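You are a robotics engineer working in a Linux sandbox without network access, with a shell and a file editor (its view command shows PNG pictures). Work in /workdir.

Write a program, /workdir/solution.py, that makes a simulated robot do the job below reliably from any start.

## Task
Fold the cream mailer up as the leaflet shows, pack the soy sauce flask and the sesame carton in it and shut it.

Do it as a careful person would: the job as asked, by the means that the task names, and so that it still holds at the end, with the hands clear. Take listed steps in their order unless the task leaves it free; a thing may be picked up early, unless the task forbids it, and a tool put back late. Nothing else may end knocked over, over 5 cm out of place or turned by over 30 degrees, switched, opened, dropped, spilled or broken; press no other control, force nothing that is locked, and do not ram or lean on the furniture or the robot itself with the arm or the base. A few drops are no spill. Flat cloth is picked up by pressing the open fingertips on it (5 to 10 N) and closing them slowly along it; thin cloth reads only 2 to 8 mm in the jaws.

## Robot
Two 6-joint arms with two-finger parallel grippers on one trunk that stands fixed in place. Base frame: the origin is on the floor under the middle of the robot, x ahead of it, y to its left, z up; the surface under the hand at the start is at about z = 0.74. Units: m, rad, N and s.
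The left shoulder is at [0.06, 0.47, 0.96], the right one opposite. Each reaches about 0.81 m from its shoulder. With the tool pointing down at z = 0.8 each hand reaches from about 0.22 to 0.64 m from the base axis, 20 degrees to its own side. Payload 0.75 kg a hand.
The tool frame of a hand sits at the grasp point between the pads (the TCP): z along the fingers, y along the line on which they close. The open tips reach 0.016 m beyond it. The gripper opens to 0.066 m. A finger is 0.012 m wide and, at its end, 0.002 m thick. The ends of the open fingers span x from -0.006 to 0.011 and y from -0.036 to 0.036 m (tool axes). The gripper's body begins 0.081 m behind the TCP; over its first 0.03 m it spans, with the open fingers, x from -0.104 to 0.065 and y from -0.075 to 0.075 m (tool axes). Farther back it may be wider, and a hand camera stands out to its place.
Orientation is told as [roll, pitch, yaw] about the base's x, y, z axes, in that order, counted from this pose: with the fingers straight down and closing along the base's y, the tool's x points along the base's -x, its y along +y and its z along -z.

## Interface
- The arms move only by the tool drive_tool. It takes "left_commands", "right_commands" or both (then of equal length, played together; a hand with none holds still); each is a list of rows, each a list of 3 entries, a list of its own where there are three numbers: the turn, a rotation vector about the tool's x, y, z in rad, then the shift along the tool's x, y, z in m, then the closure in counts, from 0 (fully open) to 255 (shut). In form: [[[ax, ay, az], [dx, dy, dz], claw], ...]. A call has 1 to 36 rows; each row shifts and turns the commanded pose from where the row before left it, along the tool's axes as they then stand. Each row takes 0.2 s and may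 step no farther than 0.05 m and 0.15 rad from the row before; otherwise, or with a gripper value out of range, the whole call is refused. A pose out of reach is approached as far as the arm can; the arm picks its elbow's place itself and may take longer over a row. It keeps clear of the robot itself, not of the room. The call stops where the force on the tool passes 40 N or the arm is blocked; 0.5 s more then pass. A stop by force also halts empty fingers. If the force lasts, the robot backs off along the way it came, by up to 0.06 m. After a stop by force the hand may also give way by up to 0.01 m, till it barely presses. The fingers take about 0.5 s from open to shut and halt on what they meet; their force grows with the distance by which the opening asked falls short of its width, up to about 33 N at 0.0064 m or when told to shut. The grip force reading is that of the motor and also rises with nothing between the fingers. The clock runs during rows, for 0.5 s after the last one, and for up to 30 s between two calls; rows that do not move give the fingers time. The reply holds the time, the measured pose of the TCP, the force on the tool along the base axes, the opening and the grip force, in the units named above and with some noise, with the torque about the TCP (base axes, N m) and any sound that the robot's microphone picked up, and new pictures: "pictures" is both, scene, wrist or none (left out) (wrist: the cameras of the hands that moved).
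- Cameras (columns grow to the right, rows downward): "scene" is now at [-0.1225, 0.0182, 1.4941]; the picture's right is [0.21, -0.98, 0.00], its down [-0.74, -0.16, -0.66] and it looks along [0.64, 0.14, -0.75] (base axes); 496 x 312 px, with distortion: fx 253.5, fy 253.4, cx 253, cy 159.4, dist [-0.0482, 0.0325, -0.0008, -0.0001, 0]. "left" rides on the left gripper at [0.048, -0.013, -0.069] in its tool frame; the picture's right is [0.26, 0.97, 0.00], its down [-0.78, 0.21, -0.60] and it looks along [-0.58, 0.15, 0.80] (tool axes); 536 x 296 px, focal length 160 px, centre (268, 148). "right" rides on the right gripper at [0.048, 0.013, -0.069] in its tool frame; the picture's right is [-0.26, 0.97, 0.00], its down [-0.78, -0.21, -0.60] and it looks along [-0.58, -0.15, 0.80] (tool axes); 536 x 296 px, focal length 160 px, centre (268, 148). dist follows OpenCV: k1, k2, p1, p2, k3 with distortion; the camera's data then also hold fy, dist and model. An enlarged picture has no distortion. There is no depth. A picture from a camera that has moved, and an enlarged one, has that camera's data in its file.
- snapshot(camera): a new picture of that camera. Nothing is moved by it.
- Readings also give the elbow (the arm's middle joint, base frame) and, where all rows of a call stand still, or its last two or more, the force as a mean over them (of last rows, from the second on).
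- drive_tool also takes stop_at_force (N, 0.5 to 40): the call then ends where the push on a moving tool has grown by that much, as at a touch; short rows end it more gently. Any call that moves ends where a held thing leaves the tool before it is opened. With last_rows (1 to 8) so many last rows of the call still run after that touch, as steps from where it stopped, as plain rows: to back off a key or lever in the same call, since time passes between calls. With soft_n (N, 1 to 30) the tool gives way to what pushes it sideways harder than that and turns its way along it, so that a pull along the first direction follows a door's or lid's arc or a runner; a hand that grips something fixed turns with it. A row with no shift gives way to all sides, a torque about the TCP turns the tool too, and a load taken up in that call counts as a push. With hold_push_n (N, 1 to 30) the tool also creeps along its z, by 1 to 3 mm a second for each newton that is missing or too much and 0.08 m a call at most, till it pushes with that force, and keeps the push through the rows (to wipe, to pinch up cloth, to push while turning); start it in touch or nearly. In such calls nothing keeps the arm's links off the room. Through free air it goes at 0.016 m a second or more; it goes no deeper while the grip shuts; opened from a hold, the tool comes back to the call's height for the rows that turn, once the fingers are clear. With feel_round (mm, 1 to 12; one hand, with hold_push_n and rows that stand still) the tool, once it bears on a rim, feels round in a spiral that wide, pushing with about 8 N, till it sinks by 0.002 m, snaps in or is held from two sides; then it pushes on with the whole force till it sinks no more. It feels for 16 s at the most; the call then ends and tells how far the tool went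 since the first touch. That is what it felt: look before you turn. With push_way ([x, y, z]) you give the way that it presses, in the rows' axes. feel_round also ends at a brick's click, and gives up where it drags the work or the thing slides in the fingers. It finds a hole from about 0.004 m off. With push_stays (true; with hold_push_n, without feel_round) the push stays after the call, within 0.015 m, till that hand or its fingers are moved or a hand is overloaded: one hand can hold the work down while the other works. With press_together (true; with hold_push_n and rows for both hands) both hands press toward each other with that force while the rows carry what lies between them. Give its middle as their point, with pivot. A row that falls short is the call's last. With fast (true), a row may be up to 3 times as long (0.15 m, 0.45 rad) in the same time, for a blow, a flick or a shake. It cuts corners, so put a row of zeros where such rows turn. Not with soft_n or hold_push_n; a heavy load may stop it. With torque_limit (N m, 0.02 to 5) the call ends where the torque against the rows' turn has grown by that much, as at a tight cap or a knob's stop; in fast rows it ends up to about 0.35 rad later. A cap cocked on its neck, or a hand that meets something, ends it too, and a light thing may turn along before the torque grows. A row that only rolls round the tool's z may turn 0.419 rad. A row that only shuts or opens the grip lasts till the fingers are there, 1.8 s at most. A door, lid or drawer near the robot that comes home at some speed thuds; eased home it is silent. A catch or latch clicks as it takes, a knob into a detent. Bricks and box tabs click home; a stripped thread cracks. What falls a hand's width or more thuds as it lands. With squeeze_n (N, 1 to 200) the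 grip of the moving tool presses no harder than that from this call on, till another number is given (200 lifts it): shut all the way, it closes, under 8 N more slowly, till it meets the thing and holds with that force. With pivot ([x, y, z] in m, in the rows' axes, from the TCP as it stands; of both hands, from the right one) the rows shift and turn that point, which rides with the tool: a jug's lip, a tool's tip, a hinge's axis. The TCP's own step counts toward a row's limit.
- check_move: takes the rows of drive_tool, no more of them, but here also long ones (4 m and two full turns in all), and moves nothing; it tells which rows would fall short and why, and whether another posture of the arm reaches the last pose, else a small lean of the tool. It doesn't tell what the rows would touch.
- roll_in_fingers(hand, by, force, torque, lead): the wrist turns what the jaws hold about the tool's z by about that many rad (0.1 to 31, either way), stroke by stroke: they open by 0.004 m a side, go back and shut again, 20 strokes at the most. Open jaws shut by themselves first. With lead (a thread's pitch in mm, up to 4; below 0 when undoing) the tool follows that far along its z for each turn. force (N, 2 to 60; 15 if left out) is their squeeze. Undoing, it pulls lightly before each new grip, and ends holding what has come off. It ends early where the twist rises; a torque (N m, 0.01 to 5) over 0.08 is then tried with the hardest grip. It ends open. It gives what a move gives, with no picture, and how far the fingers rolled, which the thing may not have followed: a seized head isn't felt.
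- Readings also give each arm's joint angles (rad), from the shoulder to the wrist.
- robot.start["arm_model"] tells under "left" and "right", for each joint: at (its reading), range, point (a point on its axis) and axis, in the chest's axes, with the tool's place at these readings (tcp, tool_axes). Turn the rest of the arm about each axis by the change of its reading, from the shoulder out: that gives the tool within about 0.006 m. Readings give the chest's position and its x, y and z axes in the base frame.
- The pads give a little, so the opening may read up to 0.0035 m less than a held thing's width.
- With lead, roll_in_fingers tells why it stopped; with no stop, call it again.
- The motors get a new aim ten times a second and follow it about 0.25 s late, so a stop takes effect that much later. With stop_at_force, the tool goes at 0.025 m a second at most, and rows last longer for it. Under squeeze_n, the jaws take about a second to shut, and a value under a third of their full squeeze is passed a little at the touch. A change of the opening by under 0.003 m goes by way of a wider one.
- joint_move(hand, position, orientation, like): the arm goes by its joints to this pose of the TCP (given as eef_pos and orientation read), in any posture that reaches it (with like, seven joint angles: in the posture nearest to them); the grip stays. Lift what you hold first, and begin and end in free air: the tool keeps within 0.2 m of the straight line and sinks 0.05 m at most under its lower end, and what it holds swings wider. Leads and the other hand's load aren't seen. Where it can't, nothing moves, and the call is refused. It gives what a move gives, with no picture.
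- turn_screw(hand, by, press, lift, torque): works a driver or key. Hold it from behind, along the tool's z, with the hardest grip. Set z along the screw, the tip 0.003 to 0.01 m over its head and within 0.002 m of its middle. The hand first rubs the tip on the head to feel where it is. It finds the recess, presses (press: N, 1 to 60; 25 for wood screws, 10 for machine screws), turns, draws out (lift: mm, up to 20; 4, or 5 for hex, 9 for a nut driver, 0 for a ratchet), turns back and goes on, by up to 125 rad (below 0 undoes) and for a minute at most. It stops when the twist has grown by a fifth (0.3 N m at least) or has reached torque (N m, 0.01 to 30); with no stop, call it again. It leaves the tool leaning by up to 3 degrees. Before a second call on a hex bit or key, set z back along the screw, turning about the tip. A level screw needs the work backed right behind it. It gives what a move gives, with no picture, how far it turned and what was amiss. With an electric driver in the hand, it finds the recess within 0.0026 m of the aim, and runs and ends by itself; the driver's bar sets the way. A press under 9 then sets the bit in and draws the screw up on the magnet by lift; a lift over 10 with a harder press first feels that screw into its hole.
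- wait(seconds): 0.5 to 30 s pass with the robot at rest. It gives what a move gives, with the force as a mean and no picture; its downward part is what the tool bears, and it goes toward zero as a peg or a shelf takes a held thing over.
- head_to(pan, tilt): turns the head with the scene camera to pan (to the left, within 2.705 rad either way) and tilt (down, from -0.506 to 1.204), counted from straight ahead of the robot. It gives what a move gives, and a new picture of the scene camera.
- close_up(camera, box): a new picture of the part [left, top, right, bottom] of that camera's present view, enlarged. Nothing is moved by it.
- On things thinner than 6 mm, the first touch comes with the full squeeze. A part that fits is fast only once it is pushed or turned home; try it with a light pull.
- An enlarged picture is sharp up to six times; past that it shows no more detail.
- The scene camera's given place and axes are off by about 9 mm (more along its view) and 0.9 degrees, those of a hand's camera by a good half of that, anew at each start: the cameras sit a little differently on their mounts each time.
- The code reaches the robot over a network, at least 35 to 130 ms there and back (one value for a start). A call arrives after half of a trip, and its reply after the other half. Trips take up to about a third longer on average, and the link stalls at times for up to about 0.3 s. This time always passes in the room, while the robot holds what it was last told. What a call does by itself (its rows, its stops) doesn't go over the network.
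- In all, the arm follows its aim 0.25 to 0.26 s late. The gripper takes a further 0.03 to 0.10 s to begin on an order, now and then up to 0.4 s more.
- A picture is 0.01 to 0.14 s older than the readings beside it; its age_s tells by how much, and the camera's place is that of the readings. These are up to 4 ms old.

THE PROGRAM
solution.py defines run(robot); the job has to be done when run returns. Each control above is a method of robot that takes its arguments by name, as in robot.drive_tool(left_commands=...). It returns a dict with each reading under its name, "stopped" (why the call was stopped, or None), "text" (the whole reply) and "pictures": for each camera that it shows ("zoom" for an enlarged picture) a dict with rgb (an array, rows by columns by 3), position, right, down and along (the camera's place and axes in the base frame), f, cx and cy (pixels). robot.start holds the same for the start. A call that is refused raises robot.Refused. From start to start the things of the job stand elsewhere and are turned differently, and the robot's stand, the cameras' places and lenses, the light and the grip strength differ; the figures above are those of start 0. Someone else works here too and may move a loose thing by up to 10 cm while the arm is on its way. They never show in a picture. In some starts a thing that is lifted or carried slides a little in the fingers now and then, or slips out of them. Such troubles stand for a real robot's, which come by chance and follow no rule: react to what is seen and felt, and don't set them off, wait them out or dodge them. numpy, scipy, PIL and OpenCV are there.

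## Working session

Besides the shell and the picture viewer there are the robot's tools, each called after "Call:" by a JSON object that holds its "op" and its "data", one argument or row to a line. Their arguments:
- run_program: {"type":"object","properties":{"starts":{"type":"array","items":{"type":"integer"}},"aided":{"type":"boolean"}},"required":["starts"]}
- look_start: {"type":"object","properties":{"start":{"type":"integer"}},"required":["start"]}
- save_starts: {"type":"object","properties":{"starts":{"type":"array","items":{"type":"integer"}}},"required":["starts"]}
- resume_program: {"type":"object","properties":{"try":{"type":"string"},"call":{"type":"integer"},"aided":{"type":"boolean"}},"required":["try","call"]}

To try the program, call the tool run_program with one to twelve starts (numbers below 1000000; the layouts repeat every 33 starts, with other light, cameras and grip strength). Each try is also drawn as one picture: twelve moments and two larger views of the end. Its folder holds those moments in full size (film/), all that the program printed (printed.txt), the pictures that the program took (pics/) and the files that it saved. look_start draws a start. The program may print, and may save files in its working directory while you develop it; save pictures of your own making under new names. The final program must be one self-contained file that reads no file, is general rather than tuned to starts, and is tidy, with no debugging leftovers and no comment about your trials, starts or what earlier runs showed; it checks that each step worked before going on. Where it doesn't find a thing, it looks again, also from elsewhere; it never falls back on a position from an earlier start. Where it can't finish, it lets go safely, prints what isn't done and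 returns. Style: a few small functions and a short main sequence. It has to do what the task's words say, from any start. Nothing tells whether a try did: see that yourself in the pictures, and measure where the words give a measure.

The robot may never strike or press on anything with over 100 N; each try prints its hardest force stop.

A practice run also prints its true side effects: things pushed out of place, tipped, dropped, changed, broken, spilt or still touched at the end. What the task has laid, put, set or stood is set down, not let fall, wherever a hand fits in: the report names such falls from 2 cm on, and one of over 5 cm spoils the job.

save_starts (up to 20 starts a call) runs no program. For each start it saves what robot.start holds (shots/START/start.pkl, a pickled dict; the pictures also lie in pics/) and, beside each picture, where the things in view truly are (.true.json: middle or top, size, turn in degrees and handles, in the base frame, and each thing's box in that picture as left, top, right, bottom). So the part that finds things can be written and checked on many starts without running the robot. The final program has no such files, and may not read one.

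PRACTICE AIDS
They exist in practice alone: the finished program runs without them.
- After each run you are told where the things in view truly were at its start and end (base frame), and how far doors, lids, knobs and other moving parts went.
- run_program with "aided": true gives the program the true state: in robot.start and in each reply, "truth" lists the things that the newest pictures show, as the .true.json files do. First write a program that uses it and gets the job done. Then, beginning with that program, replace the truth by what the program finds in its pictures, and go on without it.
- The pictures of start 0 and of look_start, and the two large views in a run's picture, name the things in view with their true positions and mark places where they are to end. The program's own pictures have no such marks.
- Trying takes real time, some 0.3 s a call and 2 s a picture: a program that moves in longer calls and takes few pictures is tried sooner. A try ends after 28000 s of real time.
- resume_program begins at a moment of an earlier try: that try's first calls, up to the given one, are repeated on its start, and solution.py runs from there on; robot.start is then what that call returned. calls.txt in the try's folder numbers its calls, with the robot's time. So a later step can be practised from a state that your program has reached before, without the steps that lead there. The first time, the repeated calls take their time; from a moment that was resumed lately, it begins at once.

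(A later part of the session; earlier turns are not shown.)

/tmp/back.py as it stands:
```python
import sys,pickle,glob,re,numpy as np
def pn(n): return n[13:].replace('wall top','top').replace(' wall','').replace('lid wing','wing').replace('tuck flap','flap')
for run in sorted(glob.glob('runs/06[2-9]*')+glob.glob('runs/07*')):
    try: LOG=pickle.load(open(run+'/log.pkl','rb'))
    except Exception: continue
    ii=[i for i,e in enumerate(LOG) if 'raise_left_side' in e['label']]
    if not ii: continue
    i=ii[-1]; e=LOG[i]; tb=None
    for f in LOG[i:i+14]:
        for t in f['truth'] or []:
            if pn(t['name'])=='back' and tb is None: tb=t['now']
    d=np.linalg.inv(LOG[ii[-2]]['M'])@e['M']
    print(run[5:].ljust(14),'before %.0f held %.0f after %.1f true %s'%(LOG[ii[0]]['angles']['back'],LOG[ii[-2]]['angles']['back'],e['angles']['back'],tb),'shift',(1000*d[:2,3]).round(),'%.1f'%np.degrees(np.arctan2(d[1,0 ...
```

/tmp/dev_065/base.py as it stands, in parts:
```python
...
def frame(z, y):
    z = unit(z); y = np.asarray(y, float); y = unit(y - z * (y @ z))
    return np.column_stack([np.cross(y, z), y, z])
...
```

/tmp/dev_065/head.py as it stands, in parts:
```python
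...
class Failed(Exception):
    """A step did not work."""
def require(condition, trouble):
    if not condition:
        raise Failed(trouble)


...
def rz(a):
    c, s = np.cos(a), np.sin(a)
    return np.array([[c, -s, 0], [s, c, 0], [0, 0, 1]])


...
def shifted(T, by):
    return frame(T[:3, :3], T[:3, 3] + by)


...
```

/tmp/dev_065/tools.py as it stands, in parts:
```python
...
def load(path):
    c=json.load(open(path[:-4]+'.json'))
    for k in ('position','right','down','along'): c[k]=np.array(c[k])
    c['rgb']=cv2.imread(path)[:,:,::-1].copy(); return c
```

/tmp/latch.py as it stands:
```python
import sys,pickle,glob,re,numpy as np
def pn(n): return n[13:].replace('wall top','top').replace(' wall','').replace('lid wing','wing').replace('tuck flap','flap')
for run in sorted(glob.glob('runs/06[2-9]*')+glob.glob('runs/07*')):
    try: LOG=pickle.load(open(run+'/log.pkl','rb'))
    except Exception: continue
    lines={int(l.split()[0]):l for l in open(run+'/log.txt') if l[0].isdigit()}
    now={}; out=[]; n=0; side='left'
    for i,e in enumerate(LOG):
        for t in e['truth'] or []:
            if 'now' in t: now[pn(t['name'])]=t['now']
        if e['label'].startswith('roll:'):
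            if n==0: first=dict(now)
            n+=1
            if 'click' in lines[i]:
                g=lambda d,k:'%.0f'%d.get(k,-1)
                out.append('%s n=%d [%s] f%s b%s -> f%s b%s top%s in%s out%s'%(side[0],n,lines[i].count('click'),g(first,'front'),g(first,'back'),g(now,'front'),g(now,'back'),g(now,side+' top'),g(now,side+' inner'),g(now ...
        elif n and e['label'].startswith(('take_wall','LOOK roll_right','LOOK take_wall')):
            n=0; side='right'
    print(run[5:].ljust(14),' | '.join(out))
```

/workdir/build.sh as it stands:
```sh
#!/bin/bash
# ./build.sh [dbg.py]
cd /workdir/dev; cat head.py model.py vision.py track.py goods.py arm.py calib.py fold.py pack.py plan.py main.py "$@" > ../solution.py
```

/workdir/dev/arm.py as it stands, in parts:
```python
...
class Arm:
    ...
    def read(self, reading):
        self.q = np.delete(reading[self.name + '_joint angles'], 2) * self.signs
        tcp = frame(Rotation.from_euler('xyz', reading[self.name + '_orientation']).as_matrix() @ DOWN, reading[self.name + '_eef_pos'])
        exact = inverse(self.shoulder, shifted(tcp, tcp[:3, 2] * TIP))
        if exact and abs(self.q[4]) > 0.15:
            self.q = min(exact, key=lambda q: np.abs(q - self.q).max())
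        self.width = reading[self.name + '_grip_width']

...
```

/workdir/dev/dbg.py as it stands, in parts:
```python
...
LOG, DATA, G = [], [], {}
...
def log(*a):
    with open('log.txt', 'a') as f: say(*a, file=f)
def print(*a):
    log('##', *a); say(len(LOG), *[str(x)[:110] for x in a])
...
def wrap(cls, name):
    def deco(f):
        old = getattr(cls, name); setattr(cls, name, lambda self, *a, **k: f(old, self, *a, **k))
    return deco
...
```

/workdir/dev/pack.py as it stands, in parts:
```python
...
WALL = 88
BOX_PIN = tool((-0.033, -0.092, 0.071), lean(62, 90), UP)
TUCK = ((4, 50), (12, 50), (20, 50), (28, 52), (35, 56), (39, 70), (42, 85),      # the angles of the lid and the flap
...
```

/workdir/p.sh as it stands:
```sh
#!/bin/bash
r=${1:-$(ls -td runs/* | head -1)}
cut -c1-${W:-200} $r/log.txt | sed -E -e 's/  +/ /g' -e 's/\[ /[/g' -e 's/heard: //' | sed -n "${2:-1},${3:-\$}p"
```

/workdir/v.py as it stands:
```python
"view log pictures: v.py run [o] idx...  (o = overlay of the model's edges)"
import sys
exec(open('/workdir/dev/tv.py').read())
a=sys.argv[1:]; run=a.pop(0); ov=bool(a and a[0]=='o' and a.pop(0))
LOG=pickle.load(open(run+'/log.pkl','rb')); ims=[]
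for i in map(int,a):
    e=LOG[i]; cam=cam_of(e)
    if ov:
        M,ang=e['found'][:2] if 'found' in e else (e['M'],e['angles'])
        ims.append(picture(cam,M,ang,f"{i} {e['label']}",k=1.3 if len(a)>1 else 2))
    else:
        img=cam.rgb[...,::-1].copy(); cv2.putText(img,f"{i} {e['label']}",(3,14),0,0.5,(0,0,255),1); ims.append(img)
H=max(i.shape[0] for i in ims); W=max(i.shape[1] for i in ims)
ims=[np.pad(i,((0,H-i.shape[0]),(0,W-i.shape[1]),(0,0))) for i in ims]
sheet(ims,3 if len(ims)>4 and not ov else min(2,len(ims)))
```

View /tmp/a.png

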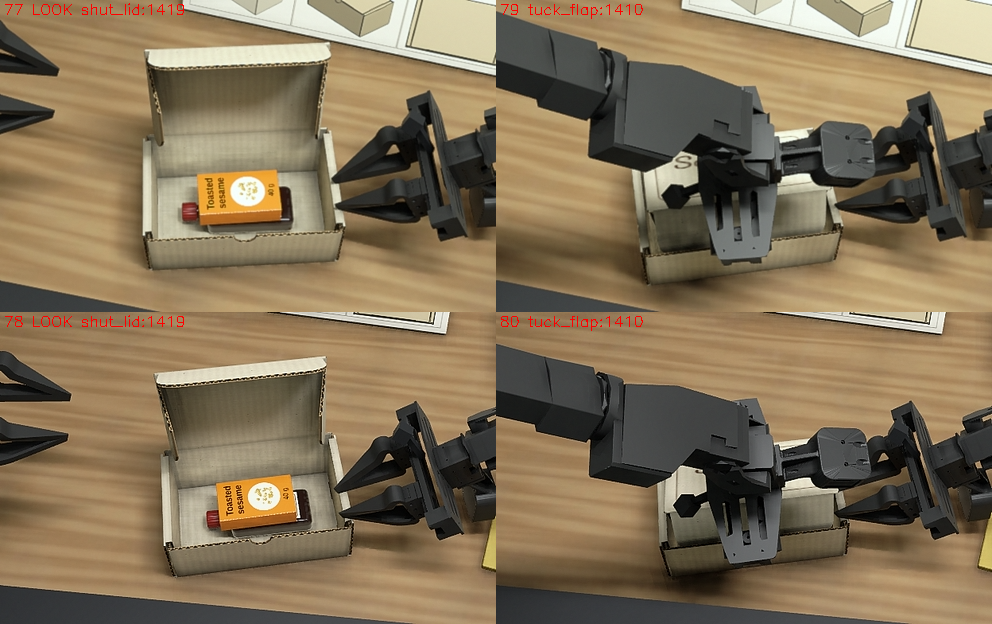

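```bash
cd /workdir; sed -i 's/BOX_PIN = tool((-0.033, -0.092, 0.071)/BOX_PIN = tool((-0.033, -0.0895, 0.071)/' dev/pack.py; W=170 ./p.sh runs/068_start45 5 34; echo; W=170 ./p.sh runs/068_start204 12 24; python3 /tmp/back.py | tail -6;  python3 /tmp/latch.py | tail -6
```

```text
 place [0.43 0.18] -15.0 ease 0.35 clear 0.088 from 0.35
 place [0.395 0.183] -14.0 ease 0.18 clear 0.086 from 0.16
 place [0.355 0.115] 13.0 ease 0.23 clear 0.136 from 0.23
4 LOOK raise_wall:986 63s d=-0,0,-0.0 t0 | fit 0.80 b?-0 
5 LOOK raise_ear:915 74s d=-0,0,-0.1 t0 | L91,119,70 w65.8 fit 0.74 
 STOP row 7 (left ): the held thing left the tool; the commanded pose is now
6 LOOK raise_ear:927 89s d=0,0,0.2 t0 | L88,137,85 w65.8 fit 0.77 
 bite -2.4 False 45.7
7 LOOK raise_ear:915 91s d=0,0,0.2 t0 | L89,120,71 w65.8 fit 0.73 
8 LOOK raise_ear:927 105s d=-0,0,-0.1 t0 lbe=27 | L88,133,82 w65.4 fit 0.78 
 bite -3.1 True 50.8
9 LOOK raise_wall:994 141s d=-0,0,0.2 t0 lbe=4 b=86 | L49,177,75 w45.1 fit 0.86 b?86 
10 LOOK raise_wall:986 141s d=-0,0,0.2 t0 | L48,177,75 w45.1 fit 0.89 f?-1 
11 LOOK raise_ear:915 147s d=-0,0,0.2 t0 | L-91,119,70 w64.9 fit 0.90 
12 LOOK raise_ear:927 160s d=0,0,0.2 t0 lfe=6 | L-93,134,86 w65.8 fit 0.88 
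 bite -2.4 False 46.4
13 LOOK raise_ear:915 162s d=0,0,0.1 t0 | L-93,119,71 w65.8 fit 0.90 
14 LOOK raise_ear:927 175s d=-0,0,0.3 t0 lfe=18 | L-94,131,85 w65.7 fit 0.85 lfe?11 
 bite -3.1 False 45.9
 STOP row 23 (left ): the force on the tool passed its limit at 40 N (the re
15 FAILED take_ear:943 181s d=-0,0,0.3 t0 | L-97,142,24 w50.6 
## raise_wall: a move was stopped: stopped in row 23 (left hand): the force on the tool passed its limit at 40 N (the readings are from after the stop); the commanded pos
16 before let_go 181s d=-0,0,0.3 t0 | L-97,142,24 w50.6 
17 LOOK raise_wall:986 195s d=-0,0,0.2 t0 | L-198,215,263 w66.0 fit 0.88 f?-1 
18 LOOK raise_ear:915 199s d=-0,0,0.3 t0 | L-89,121,71 w66.0 fit 0.91 
19 LOOK raise_ear:927 212s d=-0,1,0.1 t0 lfe=39 b=82 | L-89,131,88 w65.6 fit 0.84 lfe?-1 
 bite -2.4 False 47.6
20 LOOK raise_ear:915 214s d=-0,1,0.2 t0 | L-90,121,74 w65.6 fit 0.86 lfe?-2 
21 LOOK raise_ear:927 226s d=-0,1,0.1 t0 | L-92,129,87 w65.4 fit 0.80 lfe?-0 
 bite -3.1 False 47.1

7 LOOK raise_wall:994 127s d=-0,-1,-0.0 t0 lbe=4 b=86 rbe=-12 | L47,176,80 w45.6 fit 0.91 b?87 
8 LOOK raise_wall:986 127s d=-0,-1,-0.0 t0 | L47,176,80 w45.6 fit 0.92 f?0 
9 LOOK raise_ear:915 135s d=-0,-1,-0.0 t0 | L-90,121,73 w66.0 fit 0.94 
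 STOP row 6 (left ): the force on the tool passed its limit at 40 N (the rea
10 FAILED raise_ear:921 141s d=1,-1,0.9 t0 | L-93,122,2 w49.6 
## raise_wall: a move was stopped: stopped in row 6 (left hand): the force on the tool passed its limit at 40 N (the readings are from after the stop); the commanded pose
11 before let_go 141s d=1,-2,0.8 t0 | L-93,122,2 w49.6 
12 LOOK raise_wall:986 155s d=-0,-1,0.1 t0 | L-203,195,263 w65.7 fit 0.89 f?-1 
13 LOOK raise_ear:915 159s d=-0,-1,0.2 t0 | L-90,122,72 w65.7 fit 0.91 
14 LOOK raise_ear:927 172s d=-0,-1,0.4 t0 lfe=21 | L-91,131,85 w66.1 fit 0.90 
 bite -2.4 True 51.3
15 LOOK raise_wall:994 207s d=-1,-0,0.1 t0 lfe=3 f=87 b=79 rfe=-10 | L-52,180,79 w44.6 fit 0.90 f?87 
16 LOOK fold_left_ears:1041 207s d=-0,-0,0.1 t0 | L-52,180,79 w44.6 fit 0.89 
068_start204   before 72 held 78 after 85.4 true 86.1 shift [-17. -13.] -0.9 at [0.421 0.195] -15 Rw 2.0
068_start36    before 74 held 79 after 84.7 true 85.9 shift [-17. -10.] -0.8 at [0.375 0.167] -11 Rw 1.8
068_start42    before 71 held 79 after 85.9 true 86.5 shift [-15.  -5.] -0.8 at [0.401 0.149] -8 Rw 1.8
068_start45    before 73 held 79 after 85.4 true 86.4 shift [-14.  -4.] -1.0 at [0.384 0.178] -12 Rw 1.9
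068_start49    before 74 held 78 after 85.5 true 86.0 shift [-15.  -4.] -0.7 at [0.401 0.174] -15 Rw 1.7
068_start7     before 73 held 78 after 85.9 true 86.4 shift [-15.  -2.] -0.8 at [0.383 0.175] -12 Rw 2.0
068_start204   l n=4 [2] f87 b77 -> f86 b86 top84 in96 out90 | r n=4 [2] f86 b86 -> f86 b86 top82 in98 out90
068_start36    l n=4 [2] f87 b79 -> f84 b86 top80 in100 out90 | r n=4 [2] f84 b86 -> f84 b86 top83 in98 out90
068_start42    l n=4 [2] f88 b80 -> f86 b86 top82 in98 out90 | r n=4 [2] f86 b86 -> f86 b86 top84 in96 out90
068_start45    l n=3 [2] f88 b86 -> f87 b86 top81 in100 out90 | r n=8 [2] f84 b86 -> f84 b86 top81 in99 out90
068_start49    l n=5 [2] f88 b77 -> f87 b86 top84 in96 out90 | r n=4 [2] f85 b86 -> f86 b86 top83 in98 out90
068_start7     l n=4 [2] f87 b77 -> f86 b86 top82 in99 out90 | r n=8 [2] f86 b86 -> f86 b86 top82 in99 out90
```

```bash
cd /workdir; W=170 ./p.sh runs/068_start45 35 44; python3 v.py runs/068_start45 12 14 15 17 19 21; grep -h "bite" runs/06[2-8]*/log.txt | awk '{print $2,$3}' | sort | uniq -c; grep -h -B1 "FAILED raise_ear\|FAILED take_ear" runs/06[2-8]*/log.txt | grep -c FAILED
```

```text
22 LOOK raise_wall:994 261s d=-0,0,0.3 t0 lfe=4 f=88 rfe=-12 | L-53,180,77 w44.9 fit 0.88 f?87 
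23 LOOK fold_left_ears:1041 261s d=-0,1,0.3 t0 | L-53,180,77 w44.9 fit 0.89 
24 LOOK hold_panel:1005 268s d=-0,0,0.4 t0 rbe=-12 | L-54,180,78 w44.9 R1,-191,104 w65.8 fit 0.88 
25 LOOK hold_panel:1007 272s d=-0,0,0.2 t0 | L-55,178,78 w44.9 R1,-190,5 w65.8 fit 0.82 
26 LOOK fold_left_ears:1047 289s d=-0,0,0.1 t0 lbe=89 | L33,165,105 w0.2 R1,-190,5 w65.8 fit 0.82 lbe?89 
27 LOOK fold_left_ears:1047 305s d=-0,0,0.1 t0 lfe=96 | L-28,164,103 w0.2 R1,-190,5 w65.8 fit 0.81 lfe?97 rbe?-17 
28 LOOK raise_left_side:1090 310s d=0,1,-0.2 t0 f=73 b=73 | L-27,165,104 w0.2 fit 0.90 lo?1 
29 LOOK take_lid:1064 314s d=0,0,-0.3 t0 | L-26,165,105 w0.2 R101,-173,175 w65.8 fit 0.90 
30 LOOK raise_left_side:1095 319s d=-0,0,-0.3 t0 b=80 | L-28,165,105 w0.2 R84,-63,132 w1.9 fit 0.90 
31 LOOK raise_left_side:1112 340s d=-0,1,0.1 t0 lo=48 | L-20,195,130 w39.7 R71,-168,152 w39.9 fit 0.85 lo?49 
      8 -2.4 False
     60 -2.4 True
      3 -3.1 False
      4 -3.1 True
     10 F [
      1 F [-0.
10
```

View /tmp/a.png

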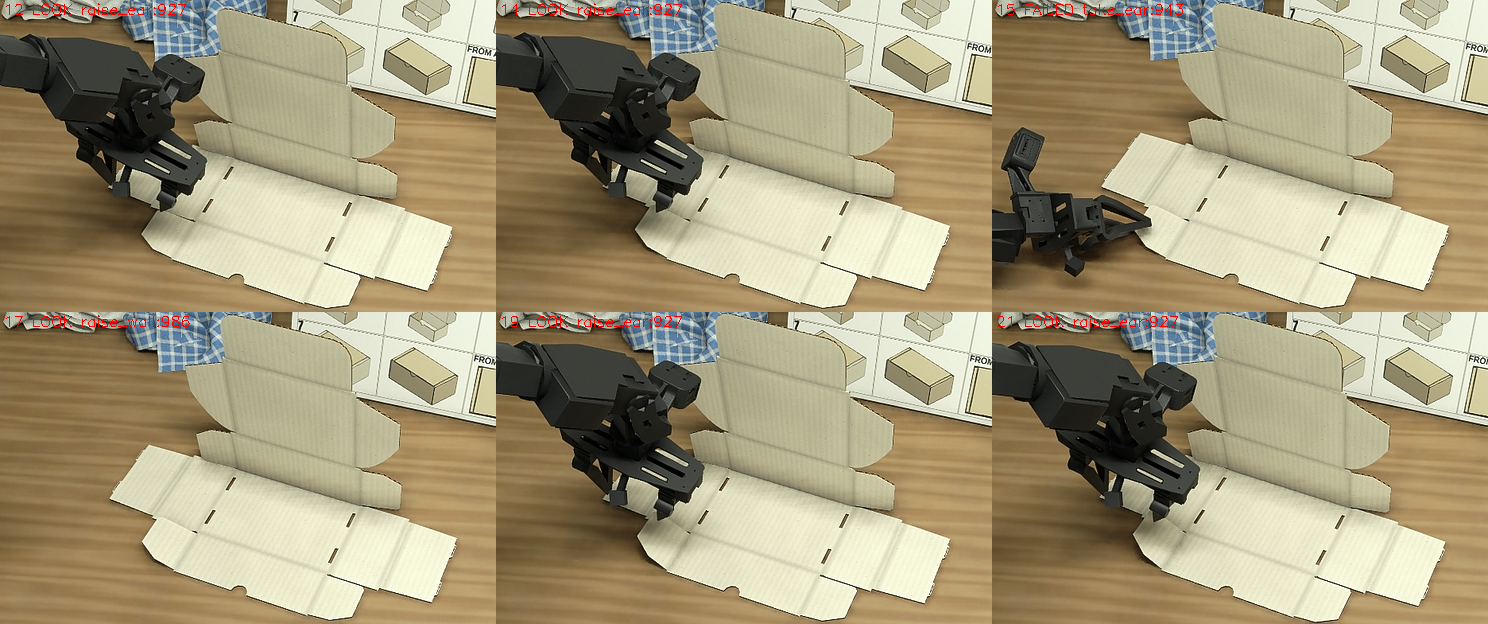

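```bash
cd /workdir; cat > /tmp/bite.py <<'E'
import sys,pickle,glob,re
exec(open('/workdir/dev/tv.py').read())
for run in sorted(glob.glob('runs/06[3-9]*')+glob.glob('runs/07*')):
    try: D=[d for d in pickle.load(open(run+'/data.pkl','rb')) if d[0]=='left']
    except Exception: continue
    out=[]
    for k in range(1,len(D)-2):
        if D[k][5] in (17.5,18) and D[k-1][5]==2:
            f=lambda d:'%.0f'%np.linalg.norm(d[3])
            ok=D[k+2][5]==14 and D[k+3][5]==0 and D[k+2][7]>0.0483
            stop=D[k+2][5]!=14
            out.append('%s/%s/%s w%.0f %s'%(f(D[k-1]),f(D[k]),f(D[k+1]),1000*D[k+1][7],'STOP' if stop else 'ok' if ok else 'miss'))
    print(run[5:].replace('_start',' ').ljust(9),' | '.join(out))
E
python3 /tmp/bite.py
```

```text
063 102   
063 137   
063 170   
063 204   
063 238   
063 272   
063 34    
063 68    
065 1000  13/19/4 w50 STOP | 9/21/16 w52 ok | 21/32/23 w52 ok
065 1001  7/25/15 w51 ok | 6/23/18 w52 miss | 9/22/17 w50 ok
065 1002  11/24/14 w52 ok | 14/23/17 w53 ok
065 1004  9/18/15 w50 ok | 12/21/20 w52 ok
065 1006  15/20/14 w50 ok | 15/25/21 w52 ok | 17/24/19 w49 miss | 20/23/20 w48 miss
065 1007  14/22/16 w52 ok | 12/23/15 w52 ok
065 1009  14/20/17 w52 ok | 21/26/18 w49 miss | 23/29/19 w53 miss | 18/23/21 w52 ok
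065 1027  11/20/15 w52 ok | 15/21/18 w52 ok
066 204   9/24/17 w51 ok | 3/18/25 w52 ok
066 238   11/21/18 w52 ok | 11/21/19 w52 ok
066 4     6/20/15 w52 ok | 18/26/18 w53 ok
067 204   11/24/16 w51 ok | 6/18/24 w52 ok
067 42    12/22/14 w52 ok | 10/21/15 w51 ok
067 51    11/20/17 w52 ok | 11/23/24 w52 ok
067 7     16/25/19 w53 ok | 21/25/19 w52 ok
068 204   9/24/18 w51 ok | 7/15/4 w50 STOP | 8/20/18 w52 ok
068 36    14/22/19 w52 ok | 8/19/19 w53 ok
068 42    10/22/15 w50 ok | 11/18/16 w51 ok
068 45    12/19/2 w59 STOP | 21/29/19 w51 ok | 18/30/23 w52 miss | 22/29/23 w53 miss | 12/21/19 w51 miss | 14/19/20 w48 miss
068 49    10/19/13 w51 ok | 17/24/18 w53 ok
068 7     9/20/18 w52 ok | 21/25/22 w52 ok
```

```bash
cd /workdir; cat > dev/e4.py <<'E'

def once(key):
    if key in G: return False
    G[key] = 1; log('@@ inject', key); return True
def mode(): return G.setdefault('mode', int(abs(G['rig'].robot.start['left_eef_pos'][0]) * 1e4) % 4)
def away(T, d=0.07):
    a = np.random.default_rng(int(G['t'] * 10)).uniform(0, 6.28)
    return shifted(T, d * np.array([np.cos(a), np.sin(a), 0])) @ frame(rz(0.2))
_rls = raise_left_side
def raise_left_side(rig, box):
    _rls(rig, box)
    require(not once('side again'), 'injected')
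_take_lid = take_lid
def take_lid(rig, box, arm, wall):
    if once('lid ' + arm.name): box.pose = away(box.pose, 0.04)
    return _take_lid(rig, box, arm, wall)
_cf = crease_flap
def crease_flap(rig, box):
    _cf(rig, box)
    require(not once('after flap'), 'injected')
@wrap(Rig, 'insist')
def _(old, self, arm, path):
    if sys._getframe(2).f_code.co_name == 'tuck_flap' and once('tuck'):
        n = (5, 8, 11, 14)[mode()]; log('  tuck stops after', n); old(self, arm, path[:n]); raise Failed('injected')
    old(self, arm, path)
E
./build.sh dbg.py e4.py; python3 - <<'E'
import pickle,glob
for f in sorted(glob.glob('/workdir/shots/*/start.pkl'),key=lambda f:int(f.split('/')[-2])):
    s=pickle.load(open(f,'rb')); print(f.split('/')[-2],int(abs(s['left_eef_pos'][0])*1e4)%4,end=' | ')
E
```

```text
0 1 | 1 2 | 2 3 | 3 2 | 4 3 | 5 3 | 6 1 | 7 1 | 8 1 | 9 3 | 10 0 | 11 2 | 12 0 | 13 2 | 14 1 | 15 2 | 16 1 | 17 2 | 18 0 | 19 0 | 
```

Call:
{"op": "run_program", "data": {
  "starts": [10,8,3,5],
  "aided": true
}}

```text
start 10: the program ran to its end; ended at 439 s after 211 calls; force stops 1, the hardest at 40 N; side effects: none; picture: runs/069_start10/film.png
truly, at the start (base frame, m): cream mailer middle [0.368, 0.177, 0.741], turned -80.0 degrees; soy sauce flask middle [0.444, -0.21, 0.759], turned -160.0 degrees; cream mailer inside top [0.372, 0.178, 0.743], turned -80.0 degrees; sesame carton middle [0.362, -0.239, 0.758], turned -167.0 degrees; cream mailer back wall middle [0.459, 0.193, 0.741], turned to -0.0 degrees (shut 90.0, open 0.0); cream mailer front wall middle [0.277, 0.161, 0.741], turned to 0.0 degrees (shut 90.0, open 0.0); cream mailer left outer wall middle [0.345, 0.307, 0.741], turned to -0.0 degrees (shut 90.0, open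 0.0); cream mailer left back ear middle [0.436, 0.312, 0.741], turned to 0.0 degrees (shut 90.0, open 0.0); cream mailer left front ear middle [0.257, 0.281, 0.741], turned to -0.0 degrees (shut 90.0, open 0.0); cream mailer left wall top middle [0.338, 0.343, 0.741], turned to 0.0 degrees (shut 90.0, open 0.0); cream mailer right outer wall middle [0.391, 0.047, 0.741], turned to -0.0 degrees (shut 90.0, open 0.0); cream mailer right back ear middle [0.479, 0.073, 0.741], turned to 0.0 degrees (shut 90.0, open 0.0); cream mailer right front ear middle [0.299, 0.042, 0.741], turned to -0.0 degrees (shut 90.0, open 0.0); cream mailer lid middle [0.548, 0.209, 0.741], turned to -0.0 degrees (shut 90.0, open 0.0); cream mailer left inner wall middle [0.332, 0.379, 0.741], turned to 0.0 degrees (shut 90.0, open 0.0); cream mailer right wall top middle [0.397, 0.011, 0.741], turned to 0.0 degrees (shut 90.0, open 0.0)
truly, at the end (base frame, m): cream mailer middle [0.322, 0.09, 0.741], turned -95.0 degrees; soy sauce flask middle [0.443, -0.212, 0.759], turned -159.0 degrees; cream mailer inside top [0.326, 0.09, 0.743], turned -95.0 degrees; sesame carton middle [0.362, -0.242, 0.758], turned -166.0 degrees; cream mailer left inner wall middle [0.338, 0.26, 0.82], turned to 1.1 degrees (shut 90.0, open 0.0); cream mailer left wall top middle [0.336, 0.236, 0.793], turned to 1.0 degrees (shut 90.0, open 0.0); cream mailer left lid wing middle [0.421, 0.193, 0.863], turned to 0.4 degrees (shut 90.0, open 0.0); cream mailer left outer wall middle [0.334, 0.211, 0.766], turned to 46.8 degrees (shut 90.0, open 0.0); yellow board middle [0.402, -0.224, 0.744], turned -162.0 degrees; cream mailer left front ear middle [0.293, 0.187, 0.778], turned to 94.3 degrees (shut 90.0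, open 0.0); cream mailer left back ear middle [0.372, 0.181, 0.779], turned to 89.9 degrees (shut 90.0, open 0.0); cream mailer tuck flap middle [0.432, 0.08, 0.947], turned to -1.2 degrees (shut 90.0, open 0.0); cream mailer lid middle [0.41, 0.082, 0.862], turned to -1.0 degrees (shut 90.0, open 0.0); cream mailer right inner wall middle [0.303, -0.114, 0.744], turned to 1.1 degrees (shut 90.0, open 0.0); cream mailer front wall middle [0.258, 0.097, 0.774], turned to 80.6 degrees (shut 90.0, open 0.0); cream mailer right lid wing middle [0.399, -0.029, 0.863], turned to 0.3 degrees (shut 90.0, open 0.0)
truly, parts that move: cream mailer back wall turns from 90 (shut) to 0 (open) degrees: -0 at the start, -0.2 to 147 on the way, 76.9 at the end; cream mailer front wall turns from 90 (shut) to 0 (open) degrees: 0 at the start, -0.2 to 147.1 on the way, 80.6 at the end; cream mailer left outer wall turns from 90 (shut) to 0 (open) degrees: -0 at the start, -0 to 89 on the way, 46.8 at the end; cream mailer left back ear turns from 90 (shut) to 0 (open) degrees: 0 at the start, -25 to 152.8 on the way, 89.9 at the end; cream mailer left front ear turns from 90 (shut) to 0 (open) degrees: -0 at the start, -24.3 to 160.2 on the way, 94.3 at the end; cream mailer left wall top turns from 90 (shut) to 0 (open) degrees: 0 at the start, -0.1 to 11.8 on the way, 1 at the end; cream mailer right outer wall turns from 90 (shut) to 0 (open) degrees: -0 at the start, -0.1 to 5.8 on the way, 0.6 at the end; cream mailer right back ear turns from 90 (shut) to 0 (open) degrees: 0 at the start, -26 to 0.5 on the way, -11.9 at the end
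7 raise_wall: a move was stopped: stopped in row 5 (left hand): the force on the tool passed its limit at 40 N (
26 raise_left_side: injected
30 raise_left_side: the left side panel is not in the jaws
34 raise_left_side: the left side panel is not in the jaws
38 raise_left_side: the left side panel is not in the jaws
42 raise_left_side: the left side panel is not in the jaws
43 Not done: folding the mailer, packing the flask, packing the carton, shutting the mailer (the left side panel

start 8: the program ran to its end; ended at 419 s after 193 calls; force stops 0; side effects: none; picture: runs/069_start8/film.png
truly, at the start (base frame, m): cream mailer middle [0.331, 0.117, 0.741], turned -85.0 degrees; soy sauce flask middle [0.384, -0.302, 0.759], turned -20.0 degrees; cream mailer inside top [0.335, 0.118, 0.743], turned -85.0 degrees; sesame carton middle [0.464, -0.334, 0.758], turned -27.0 degrees; cream mailer right inner wall middle [0.347, -0.087, 0.741], turned to 0.0 degrees (shut 90.0, open 0.0); yellow board middle [0.422, -0.321, 0.744], turned -23.0 degrees; cream mailer right wall top middle [0.344, -0.051, 0.741], turned to 0.0 degrees (shut 90.0, open 0.0); cream mailer right outer wall middle [0.341, -0.014, 0.741], turned to -0.0 degrees (shut 90.0, open 0.0); cream mailer front wall middle [0.239, 0.11, 0.741], turned to 0.0 degrees (shut 90.0, open 0.0); cream mailer right front ear middle [0.25, -0.011, 0.741], turned to -0.0 degrees (shut 90.0, open 0.0); cream mailer right back ear middle [0.431, 0.004, 0.741], turned to 0.0 degrees (shut 90.0, open 0.0); cream mailer back wall middle [0.423, 0.125, 0.741], turned to -0.0 degrees (shut 90.0, open 0.0); cream mailer left front ear middle [0.23, 0.231, 0.741], turned to -0.0 degrees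 (shut 90.0, open 0.0); cream mailer right lid wing middle [0.523, 0.02, 0.741], turned to 0.0 degrees (shut 90.0, open 0.0); cream mailer left outer wall middle [0.32, 0.249, 0.741], turned to -0.0 degrees (shut 90.0, open 0.0); cream mailer left back ear middle [0.412, 0.245, 0.741], turned to 0.0 degrees (shut 90.0, open 0.0)
truly, at the end (base frame, m): cream mailer middle [0.31, 0.081, 0.741], turned -98.0 degrees; soy sauce flask middle [0.384, -0.302, 0.759], turned -20.0 degrees; cream mailer inside top [0.314, 0.081, 0.743], turned -98.0 degrees; sesame carton middle [0.464, -0.334, 0.758], turned -27.0 degrees; cream mailer left inner wall middle [0.335, 0.255, 0.814], turned to 1.0 degrees (shut 90.0, open 0.0); cream mailer left wall top middle [0.332, 0.233, 0.786], turned to 12.3 degrees (shut 90.0, open 0.0); cream mailer left lid wing middle [0.41, 0.18, 0.864], turned to 0.2 degrees (shut 90.0, open 0.0); yellow board middle [0.422, -0.321, 0.744], turned -23.0 degrees; cream mailer left outer wall middle [0.328, 0.205, 0.762], turned to 38.4 degrees (shut 90.0, open 0.0); cream mailer left front ear middle [0.283, 0.18, 0.779], turned to 91.7 degrees (shut 90.0, open 0.0); cream mailer left back ear middle [0.363, 0.169, 0.778], turned to 90.0 degrees (shut 90.0, open 0.0); cream mailer tuck flap middle [0.414, 0.066, 0.948], turned to -1.1 degrees (shut 90.0, open 0.0); cream mailer lid middle [0.394, 0.069, 0.863], turned to -1.1 degrees (shut 90.0, open 0.0); cream mailer front wall middle [0.244, 0.091, 0.774], turned to 76.3 degrees (shut 90.0, open 0.0); cream mailer right inner wall middle [0.281, -0.122, 0.744], turned to 1.1 degrees (shut 90.0, open 0.0); cream mailer back wall middle [0.375, 0.072, 0.774], turned to 78.4 degrees (shut 90.0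, open 0.0)
truly, parts that move: cream mailer right inner wall turns from 90 (shut) to 0 (open) degrees: 0 at the start, -0.2 to 1.9 on the way, 1.1 at the end; cream mailer right wall top turns from 90 (shut) to 0 (open) degrees: 0 at the start, -0.3 to 2.3 on the way, 1 at the end; cream mailer right outer wall turns from 90 (shut) to 0 (open) degrees: -0 at the start, -0.1 to 5.9 on the way, 0.6 at the end; cream mailer front wall turns from 90 (shut) to 0 (open) degrees: 0 at the start, 0 to 146.6 on the way, 76.3 at the end; cream mailer right front ear turns from 90 (shut) to 0 (open) degrees: -0 at the start, -24 to 0.1 on the way, -7.7 at the end; cream mailer right back ear turns from 90 (shut) to 0 (open) degrees: 0 at the start, -27.6 to 0.4 on the way, -12.1 at the end; cream mailer back wall turns from 90 (shut) to 0 (open) degrees: -0 at the start, -0.1 to 147.5 on the way, 78.4 at the end; cream mailer left front ear turns from 90 (shut) to 0 (open) degrees: -0 at the start, -22.8 to 156.2 on the way, 91.7 at the end
22 raise_left_side: injected
26 raise_left_side: the left side panel is not in the jaws
30 raise_left_side: the left side panel is not in the jaws
34 raise_left_side: the left side panel is not in the jaws
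38 raise_left_side: the left side panel is not in the jaws
39 Not done: folding the mailer, packing the flask, packing the carton, shutting the mailer (the left side panel

start 3: the program ran to its end; ended at 430 s after 193 calls; force stops 0; side effects: none; picture: runs/069_start3/film.png
truly, at the start (base frame, m): cream mailer middle [0.301, 0.162, 0.741], turned -101.0 degrees; soy sauce flask middle [0.358, -0.365, 0.759], turned 99.0 degrees; cream mailer inside top [0.305, 0.161, 0.743], turned -101.0 degrees; sesame carton middle [0.346, -0.279, 0.758], turned 92.0 degrees; cream mailer right back ear middle [0.368, 0.025, 0.741], turned to 0.0 degrees (shut 90.0, open 0.0); cream mailer back wall middle [0.392, 0.144, 0.741], turned to -0.0 degrees (shut 90.0, open 0.0); cream mailer right outer wall middle [0.277, 0.032, 0.741], turned to -0.0 degrees (shut 90.0, open 0.0); cream mailer right wall top middle [0.27, -0.004, 0.741], turned to 0.0 degrees (shut 90.0, open 0.0); cream mailer right lid wing middle [0.461, 0.017, 0.741], turned to 0.0 degrees (shut 90.0, open 0.0); cream mailer lid middle [0.481, 0.127, 0.741], turned to -0.0 degrees (shut 90.0, open 0.0); cream mailer right inner wall middle [0.263, -0.04, 0.741], turned to 0.0 degrees (shut 90.0, open 0.0); cream mailer front wall middle [0.211, 0.179, 0.741], turned to 0.0 degrees (shut 90.0, open 0.0); cream mailer left back ear middle [0.413, 0.264, 0.741], turned to 0.0 degrees (shut 90.0, open 0.0); cream mailer left outer wall middle [0.326, 0.291, 0.741], turned to -0.0 degrees (shut 90.0, open 0.0); cream mailer left lid wing middle [0.503, 0.237, 0.741], turned to 0.0 degrees (shut 90.0, open 0.0); cream mailer tuck flap middle [0.567, 0.111, 0.741], turned to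 0.0 degrees (shut 90.0, open 0.0)
truly, at the end (base frame, m): cream mailer middle [0.344, 0.065, 0.741], turned -95.0 degrees; soy sauce flask middle [0.358, -0.365, 0.759], turned 99.0 degrees; cream mailer inside top [0.348, 0.065, 0.743], turned -95.0 degrees; sesame carton middle [0.346, -0.279, 0.758], turned 92.0 degrees; cream mailer left inner wall middle [0.358, 0.236, 0.82], turned to 1.1 degrees (shut 90.0, open 0.0); yellow board middle [0.355, -0.323, 0.744], turned 96.0 degrees; cream mailer left wall top middle [0.356, 0.212, 0.793], turned to 1.1 degrees (shut 90.0, open 0.0); cream mailer left lid wing middle [0.436, 0.17, 0.864], turned to 0.4 degrees (shut 90.0, open 0.0); cream mailer left outer wall middle [0.354, 0.186, 0.766], turned to 46.3 degrees (shut 90.0, open 0.0); cream mailer left front ear middle [0.311, 0.161, 0.779], turned to 95.5 degrees (shut 90.0, open 0.0); cream mailer left back ear middle [0.391, 0.157, 0.778], turned to 88.9 degrees (shut 90.0, open 0.0); cream mailer tuck flap middle [0.444, 0.057, 0.949], turned to -1.1 degrees (shut 90.0, open 0.0); teal t-shirt middle [0.637, -0.335, 0.781]; cream mailer lid middle [0.426, 0.058, 0.864], turned to -1.2 degrees (shut 90.0, open 0.0); cream mailer right inner wall middle [0.326, -0.139, 0.744], turned to 1.1 degrees (shut 90.0, open 0.0); washing tub middle [0.645, -0.34, 0.775], turned 0.0 degrees
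truly, parts that move: cream mailer right back ear turns from 90 (shut) to 0 (open) degrees: 0 at the start, -26 to 0.3 on the way, -11.8 at the end; cream mailer back wall turns from 90 (shut) to 0 (open) degrees: -0 at the start, -0 to 147 on the way, 79.6 at the end; cream mailer right outer wall turns from 90 (shut) to 0 (open) degrees: -0 at the start, -0.1 to 6.3 on the way, 0.6 at the end; cream mailer right wall top turns from 90 (shut) to 0 (open) degrees: 0 at the start, -0.3 to 2.1 on the way, 1.1 at the end; cream mailer right lid wing turns from 90 (shut) to 0 (open) degrees: 0 at the start, 0 to 0.3 on the way, 0.3 at the end; cream mailer lid turns from 90 (shut) to 0 (open) degrees: -0 at the start, -3.6 to 0.9 on the way, -1.2 at the end; cream mailer right inner wall turns from 90 (shut) to 0 (open) degrees: 0 at the start, 0 to 1.7 on the way, 1.1 at the end; cream mailer front wall turns from 90 (shut) to 0 (open) degrees: 0 at the start, -0.2 to 146.5 on the way, 76.6 at the end
22 raise_left_side: injected
26 raise_left_side: the left side panel is not in the jaws
30 raise_left_side: the left side panel is not in the jaws
34 raise_left_side: the left side panel is not in the jaws
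38 raise_left_side: the left side panel is not in the jaws
39 Not done: folding the mailer, packing the flask, packing the carton, shutting the mailer (the left side panel

start 5: the program ran to its end; ended at 422 s after 193 calls; force stops 0; side effects: none; picture: runs/069_start5/film.png
truly, at the start (base frame, m): cream mailer middle [0.373, 0.225, 0.741], turned -75.0 degrees; soy sauce flask middle [0.447, -0.108, 0.759], turned -126.0 degrees; cream mailer inside top [0.376, 0.226, 0.743], turned -75.0 degrees; sesame carton middle [0.395, -0.178, 0.758], turned -133.0 degrees; yellow board middle [0.419, -0.14, 0.744], turned -129.0 degrees; cream mailer right inner wall middle [0.427, 0.027, 0.741], turned to 0.0 degrees (shut 90.0, open 0.0); cream mailer right wall top middle [0.417, 0.062, 0.741], turned to 0.0 degrees (shut 90.0, open 0.0); cream mailer right front ear middle [0.317, 0.084, 0.741], turned to -0.0 degrees (shut 90.0, open 0.0); cream mailer right outer wall middle [0.407, 0.098, 0.741], turned to -0.0 degrees (shut 90.0, open 0.0); cream mailer front wall middle [0.284, 0.201, 0.741], turned to 0.0 degrees (shut 90.0, open 0.0); cream mailer back wall middle [0.462, 0.25, 0.741], turned to -0.0 degrees (shut 90.0, open 0.0); cream mailer left outer wall middle [0.338, 0.352, 0.741], turned to -0.0 degrees (shut 90.0, open 0.0); cream mailer left front ear middle [0.253, 0.318, 0.741], turned to -0.0 degrees (shut 90.0, open 0.0); cream mailer right back ear middle [0.493, 0.132, 0.741], turned to 0.0 degrees (shut 90.0, open 0.0); cream mailer left back ear middle [0.428, 0.366, 0.741], turned to 0.0 degrees (shut 90.0, open 0.0); cream mailer left wall top middle [0.328, 0.388, 0.741], turned to 0.0 degrees (shut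 90.0, open 0.0)
truly, at the end (base frame, m): cream mailer middle [0.284, 0.115, 0.741], turned -100.0 degrees; soy sauce flask middle [0.448, -0.121, 0.759], turned -125.0 degrees; cream mailer inside top [0.288, 0.114, 0.743], turned -100.0 degrees; sesame carton middle [0.397, -0.19, 0.758], turned -132.0 degrees; cream mailer left inner wall middle [0.315, 0.283, 0.82], turned to 1.1 degrees (shut 90.0, open 0.0); cream mailer left wall top middle [0.311, 0.259, 0.793], turned to 1.1 degrees (shut 90.0, open 0.0); cream mailer left lid wing middle [0.39, 0.209, 0.863], turned to 0.1 degrees (shut 90.0, open 0.0); cream mailer left outer wall middle [0.306, 0.235, 0.766], turned to 46.7 degrees (shut 90.0, open 0.0); cream mailer left front ear middle [0.258, 0.214, 0.78], turned to 96.3 degrees (shut 90.0, open 0.0); cream mailer left back ear middle [0.341, 0.201, 0.779], turned to 89.9 degrees (shut 90.0, open 0.0); cream mailer tuck flap middle [0.391, 0.096, 0.947], turned to -1.1 degrees (shut 90.0, open 0.0); cream mailer lid middle [0.37, 0.099, 0.863], turned to -1.2 degrees (shut 90.0, open 0.0); cream mailer front wall middle [0.216, 0.128, 0.773], turned to 72.5 degrees (shut 90.0, open 0.0); cream mailer back wall middle [0.349, 0.103, 0.774], turned to 77.4 degrees (shut 90.0, open 0.0); yellow board middle [0.421, -0.155, 0.744], turned -128.0 degrees
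truly, parts that move: cream mailer right inner wall turns from 90 (shut) to 0 (open) degrees: 0 at the start, 0 to 1.7 on the way, 1.2 at the end; cream mailer right wall top turns from 90 (shut) to 0 (open) degrees: 0 at the start, -0.3 to 2.3 on the way, 1.1 at the end; cream mailer right front ear turns from 90 (shut) to 0 (open) degrees: -0 at the start, -17.7 to 0.1 on the way, -5.4 at the end; cream mailer right outer wall turns from 90 (shut) to 0 (open) degrees: -0 at the start, -1.9 to 6.2 on the way, 0.6 at the end; cream mailer front wall turns from 90 (shut) to 0 (open) degrees: 0 at the start, -0.6 to 144.2 on the way, 72.5 at the end; cream mailer back wall turns from 90 (shut) to 0 (open) degrees: -0 at the start, -0 to 144.9 on the way, 77.4 at the end; cream mailer left outer wall turns from 90 (shut) to 0 (open) degrees: -0 at the start, -0 to 89.7 on the way, 46.7 at the end; cream mailer left front ear turns from 90 (shut) to 0 (open) degrees: -0 at the start, -16.6 to 163.4 on the way, 96.3 at the end
22 raise_left_side: injected
26 raise_left_side: the left side panel is not in the jaws
30 raise_left_side: the left side panel is not in the jaws
34 raise_left_side: the left side panel is not in the jaws
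38 raise_left_side: the left side panel is not in the jaws
39 Not done: folding the mailer, packing the flask, packing the carton, shutting the mailer (the left side panel
```

```bash
cd /workdir; W=170 ./p.sh runs/069_start3 | sed -n '22,42p'; python3 v.py runs/069_start3 o 25 26
```

```text
16 LOOK fold_left_ears:1047 228s d=0,-0,-0.1 t0 lfe=96 | L-28,162,103 w0.0 R0,-191,5 w66.0 fit 0.90 lfe?97 rbe?-17 
17 LOOK raise_left_side:1090 233s d=1,-0,-0.2 t0 f=73 b=73 | L-27,163,105 w0.0 fit 0.93 lo?1 
@@ inject lid right
18 LOOK take_lid:1064 238s d=1,-0,-0.2 t0 | L-26,164,106 w0.0 R150,-185,177 w66.0 fit 0.91 
19 LOOK take_lid:1064 241s d=1,-0,-0.3 t0 | L-25,164,106 w0.0 R98,-171,174 w66.0 fit 0.93 
20 LOOK raise_left_side:1095 247s d=-0,-0,-0.0 t1 b=78 | L-28,163,107 w0.0 R84,-63,132 w1.8 fit 0.90 
21 LOOK raise_left_side:1112 269s d=0,-0,-0.0 t0 lo=48 | L-22,193,127 w39.8 R67,-169,151 w39.8 fit 0.90 lo?49 
@@ inject side again
## raise_left_side: injected
22 before let_go 269s d=0,-0,-0.0 t0 | L-22,193,127 w39.8 R67,-169,151 w39.8 
23 LOOK raise_left_side:1090 286s d=0,-1,-0.1 t0 b=86 | L-132,259,261 w64.8 fit 0.88 lo?49 
24 LOOK take_lid:1064 293s d=0,-0,-0.1 t0 | L-132,259,261 w64.8 R70,-173,180 w65.1 fit 0.90 
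25 LOOK raise_left_side:1095 300s d=1,-0,0.0 t0 b=82 | R79,-63,131 w1.8 fit 0.88 
## raise_left_side: the left side panel is not in the jaws
26 before let_go 306s d=-11,-28,2.2 t0 | L-17,140,141 w0.0 R74,-87,140 w1.8 
27 LOOK raise_left_side:1090 322s d=0,-0,0.1 t0 | fit 0.91 lo?47 
28 LOOK take_lid:1064 330s d=0,-1,0.2 t0 | R85,-172,179 w65.9 fit 0.92 
29 LOOK raise_left_side:1095 336s d=1,-0,-0.1 t0 | R82,-63,132 w1.8 fit 0.92 
## raise_left_side: the left side panel is not in the jaws
30 before let_go 343s d=-8,-23,1.4 t3 lo=56 | L-17,144,140 w0.0 R74,-90,138 w1.8 
31 LOOK raise_left_side:1090 359s d=0,-1,0.0 t0 lo=46 | fit 0.90 lo?47 
```

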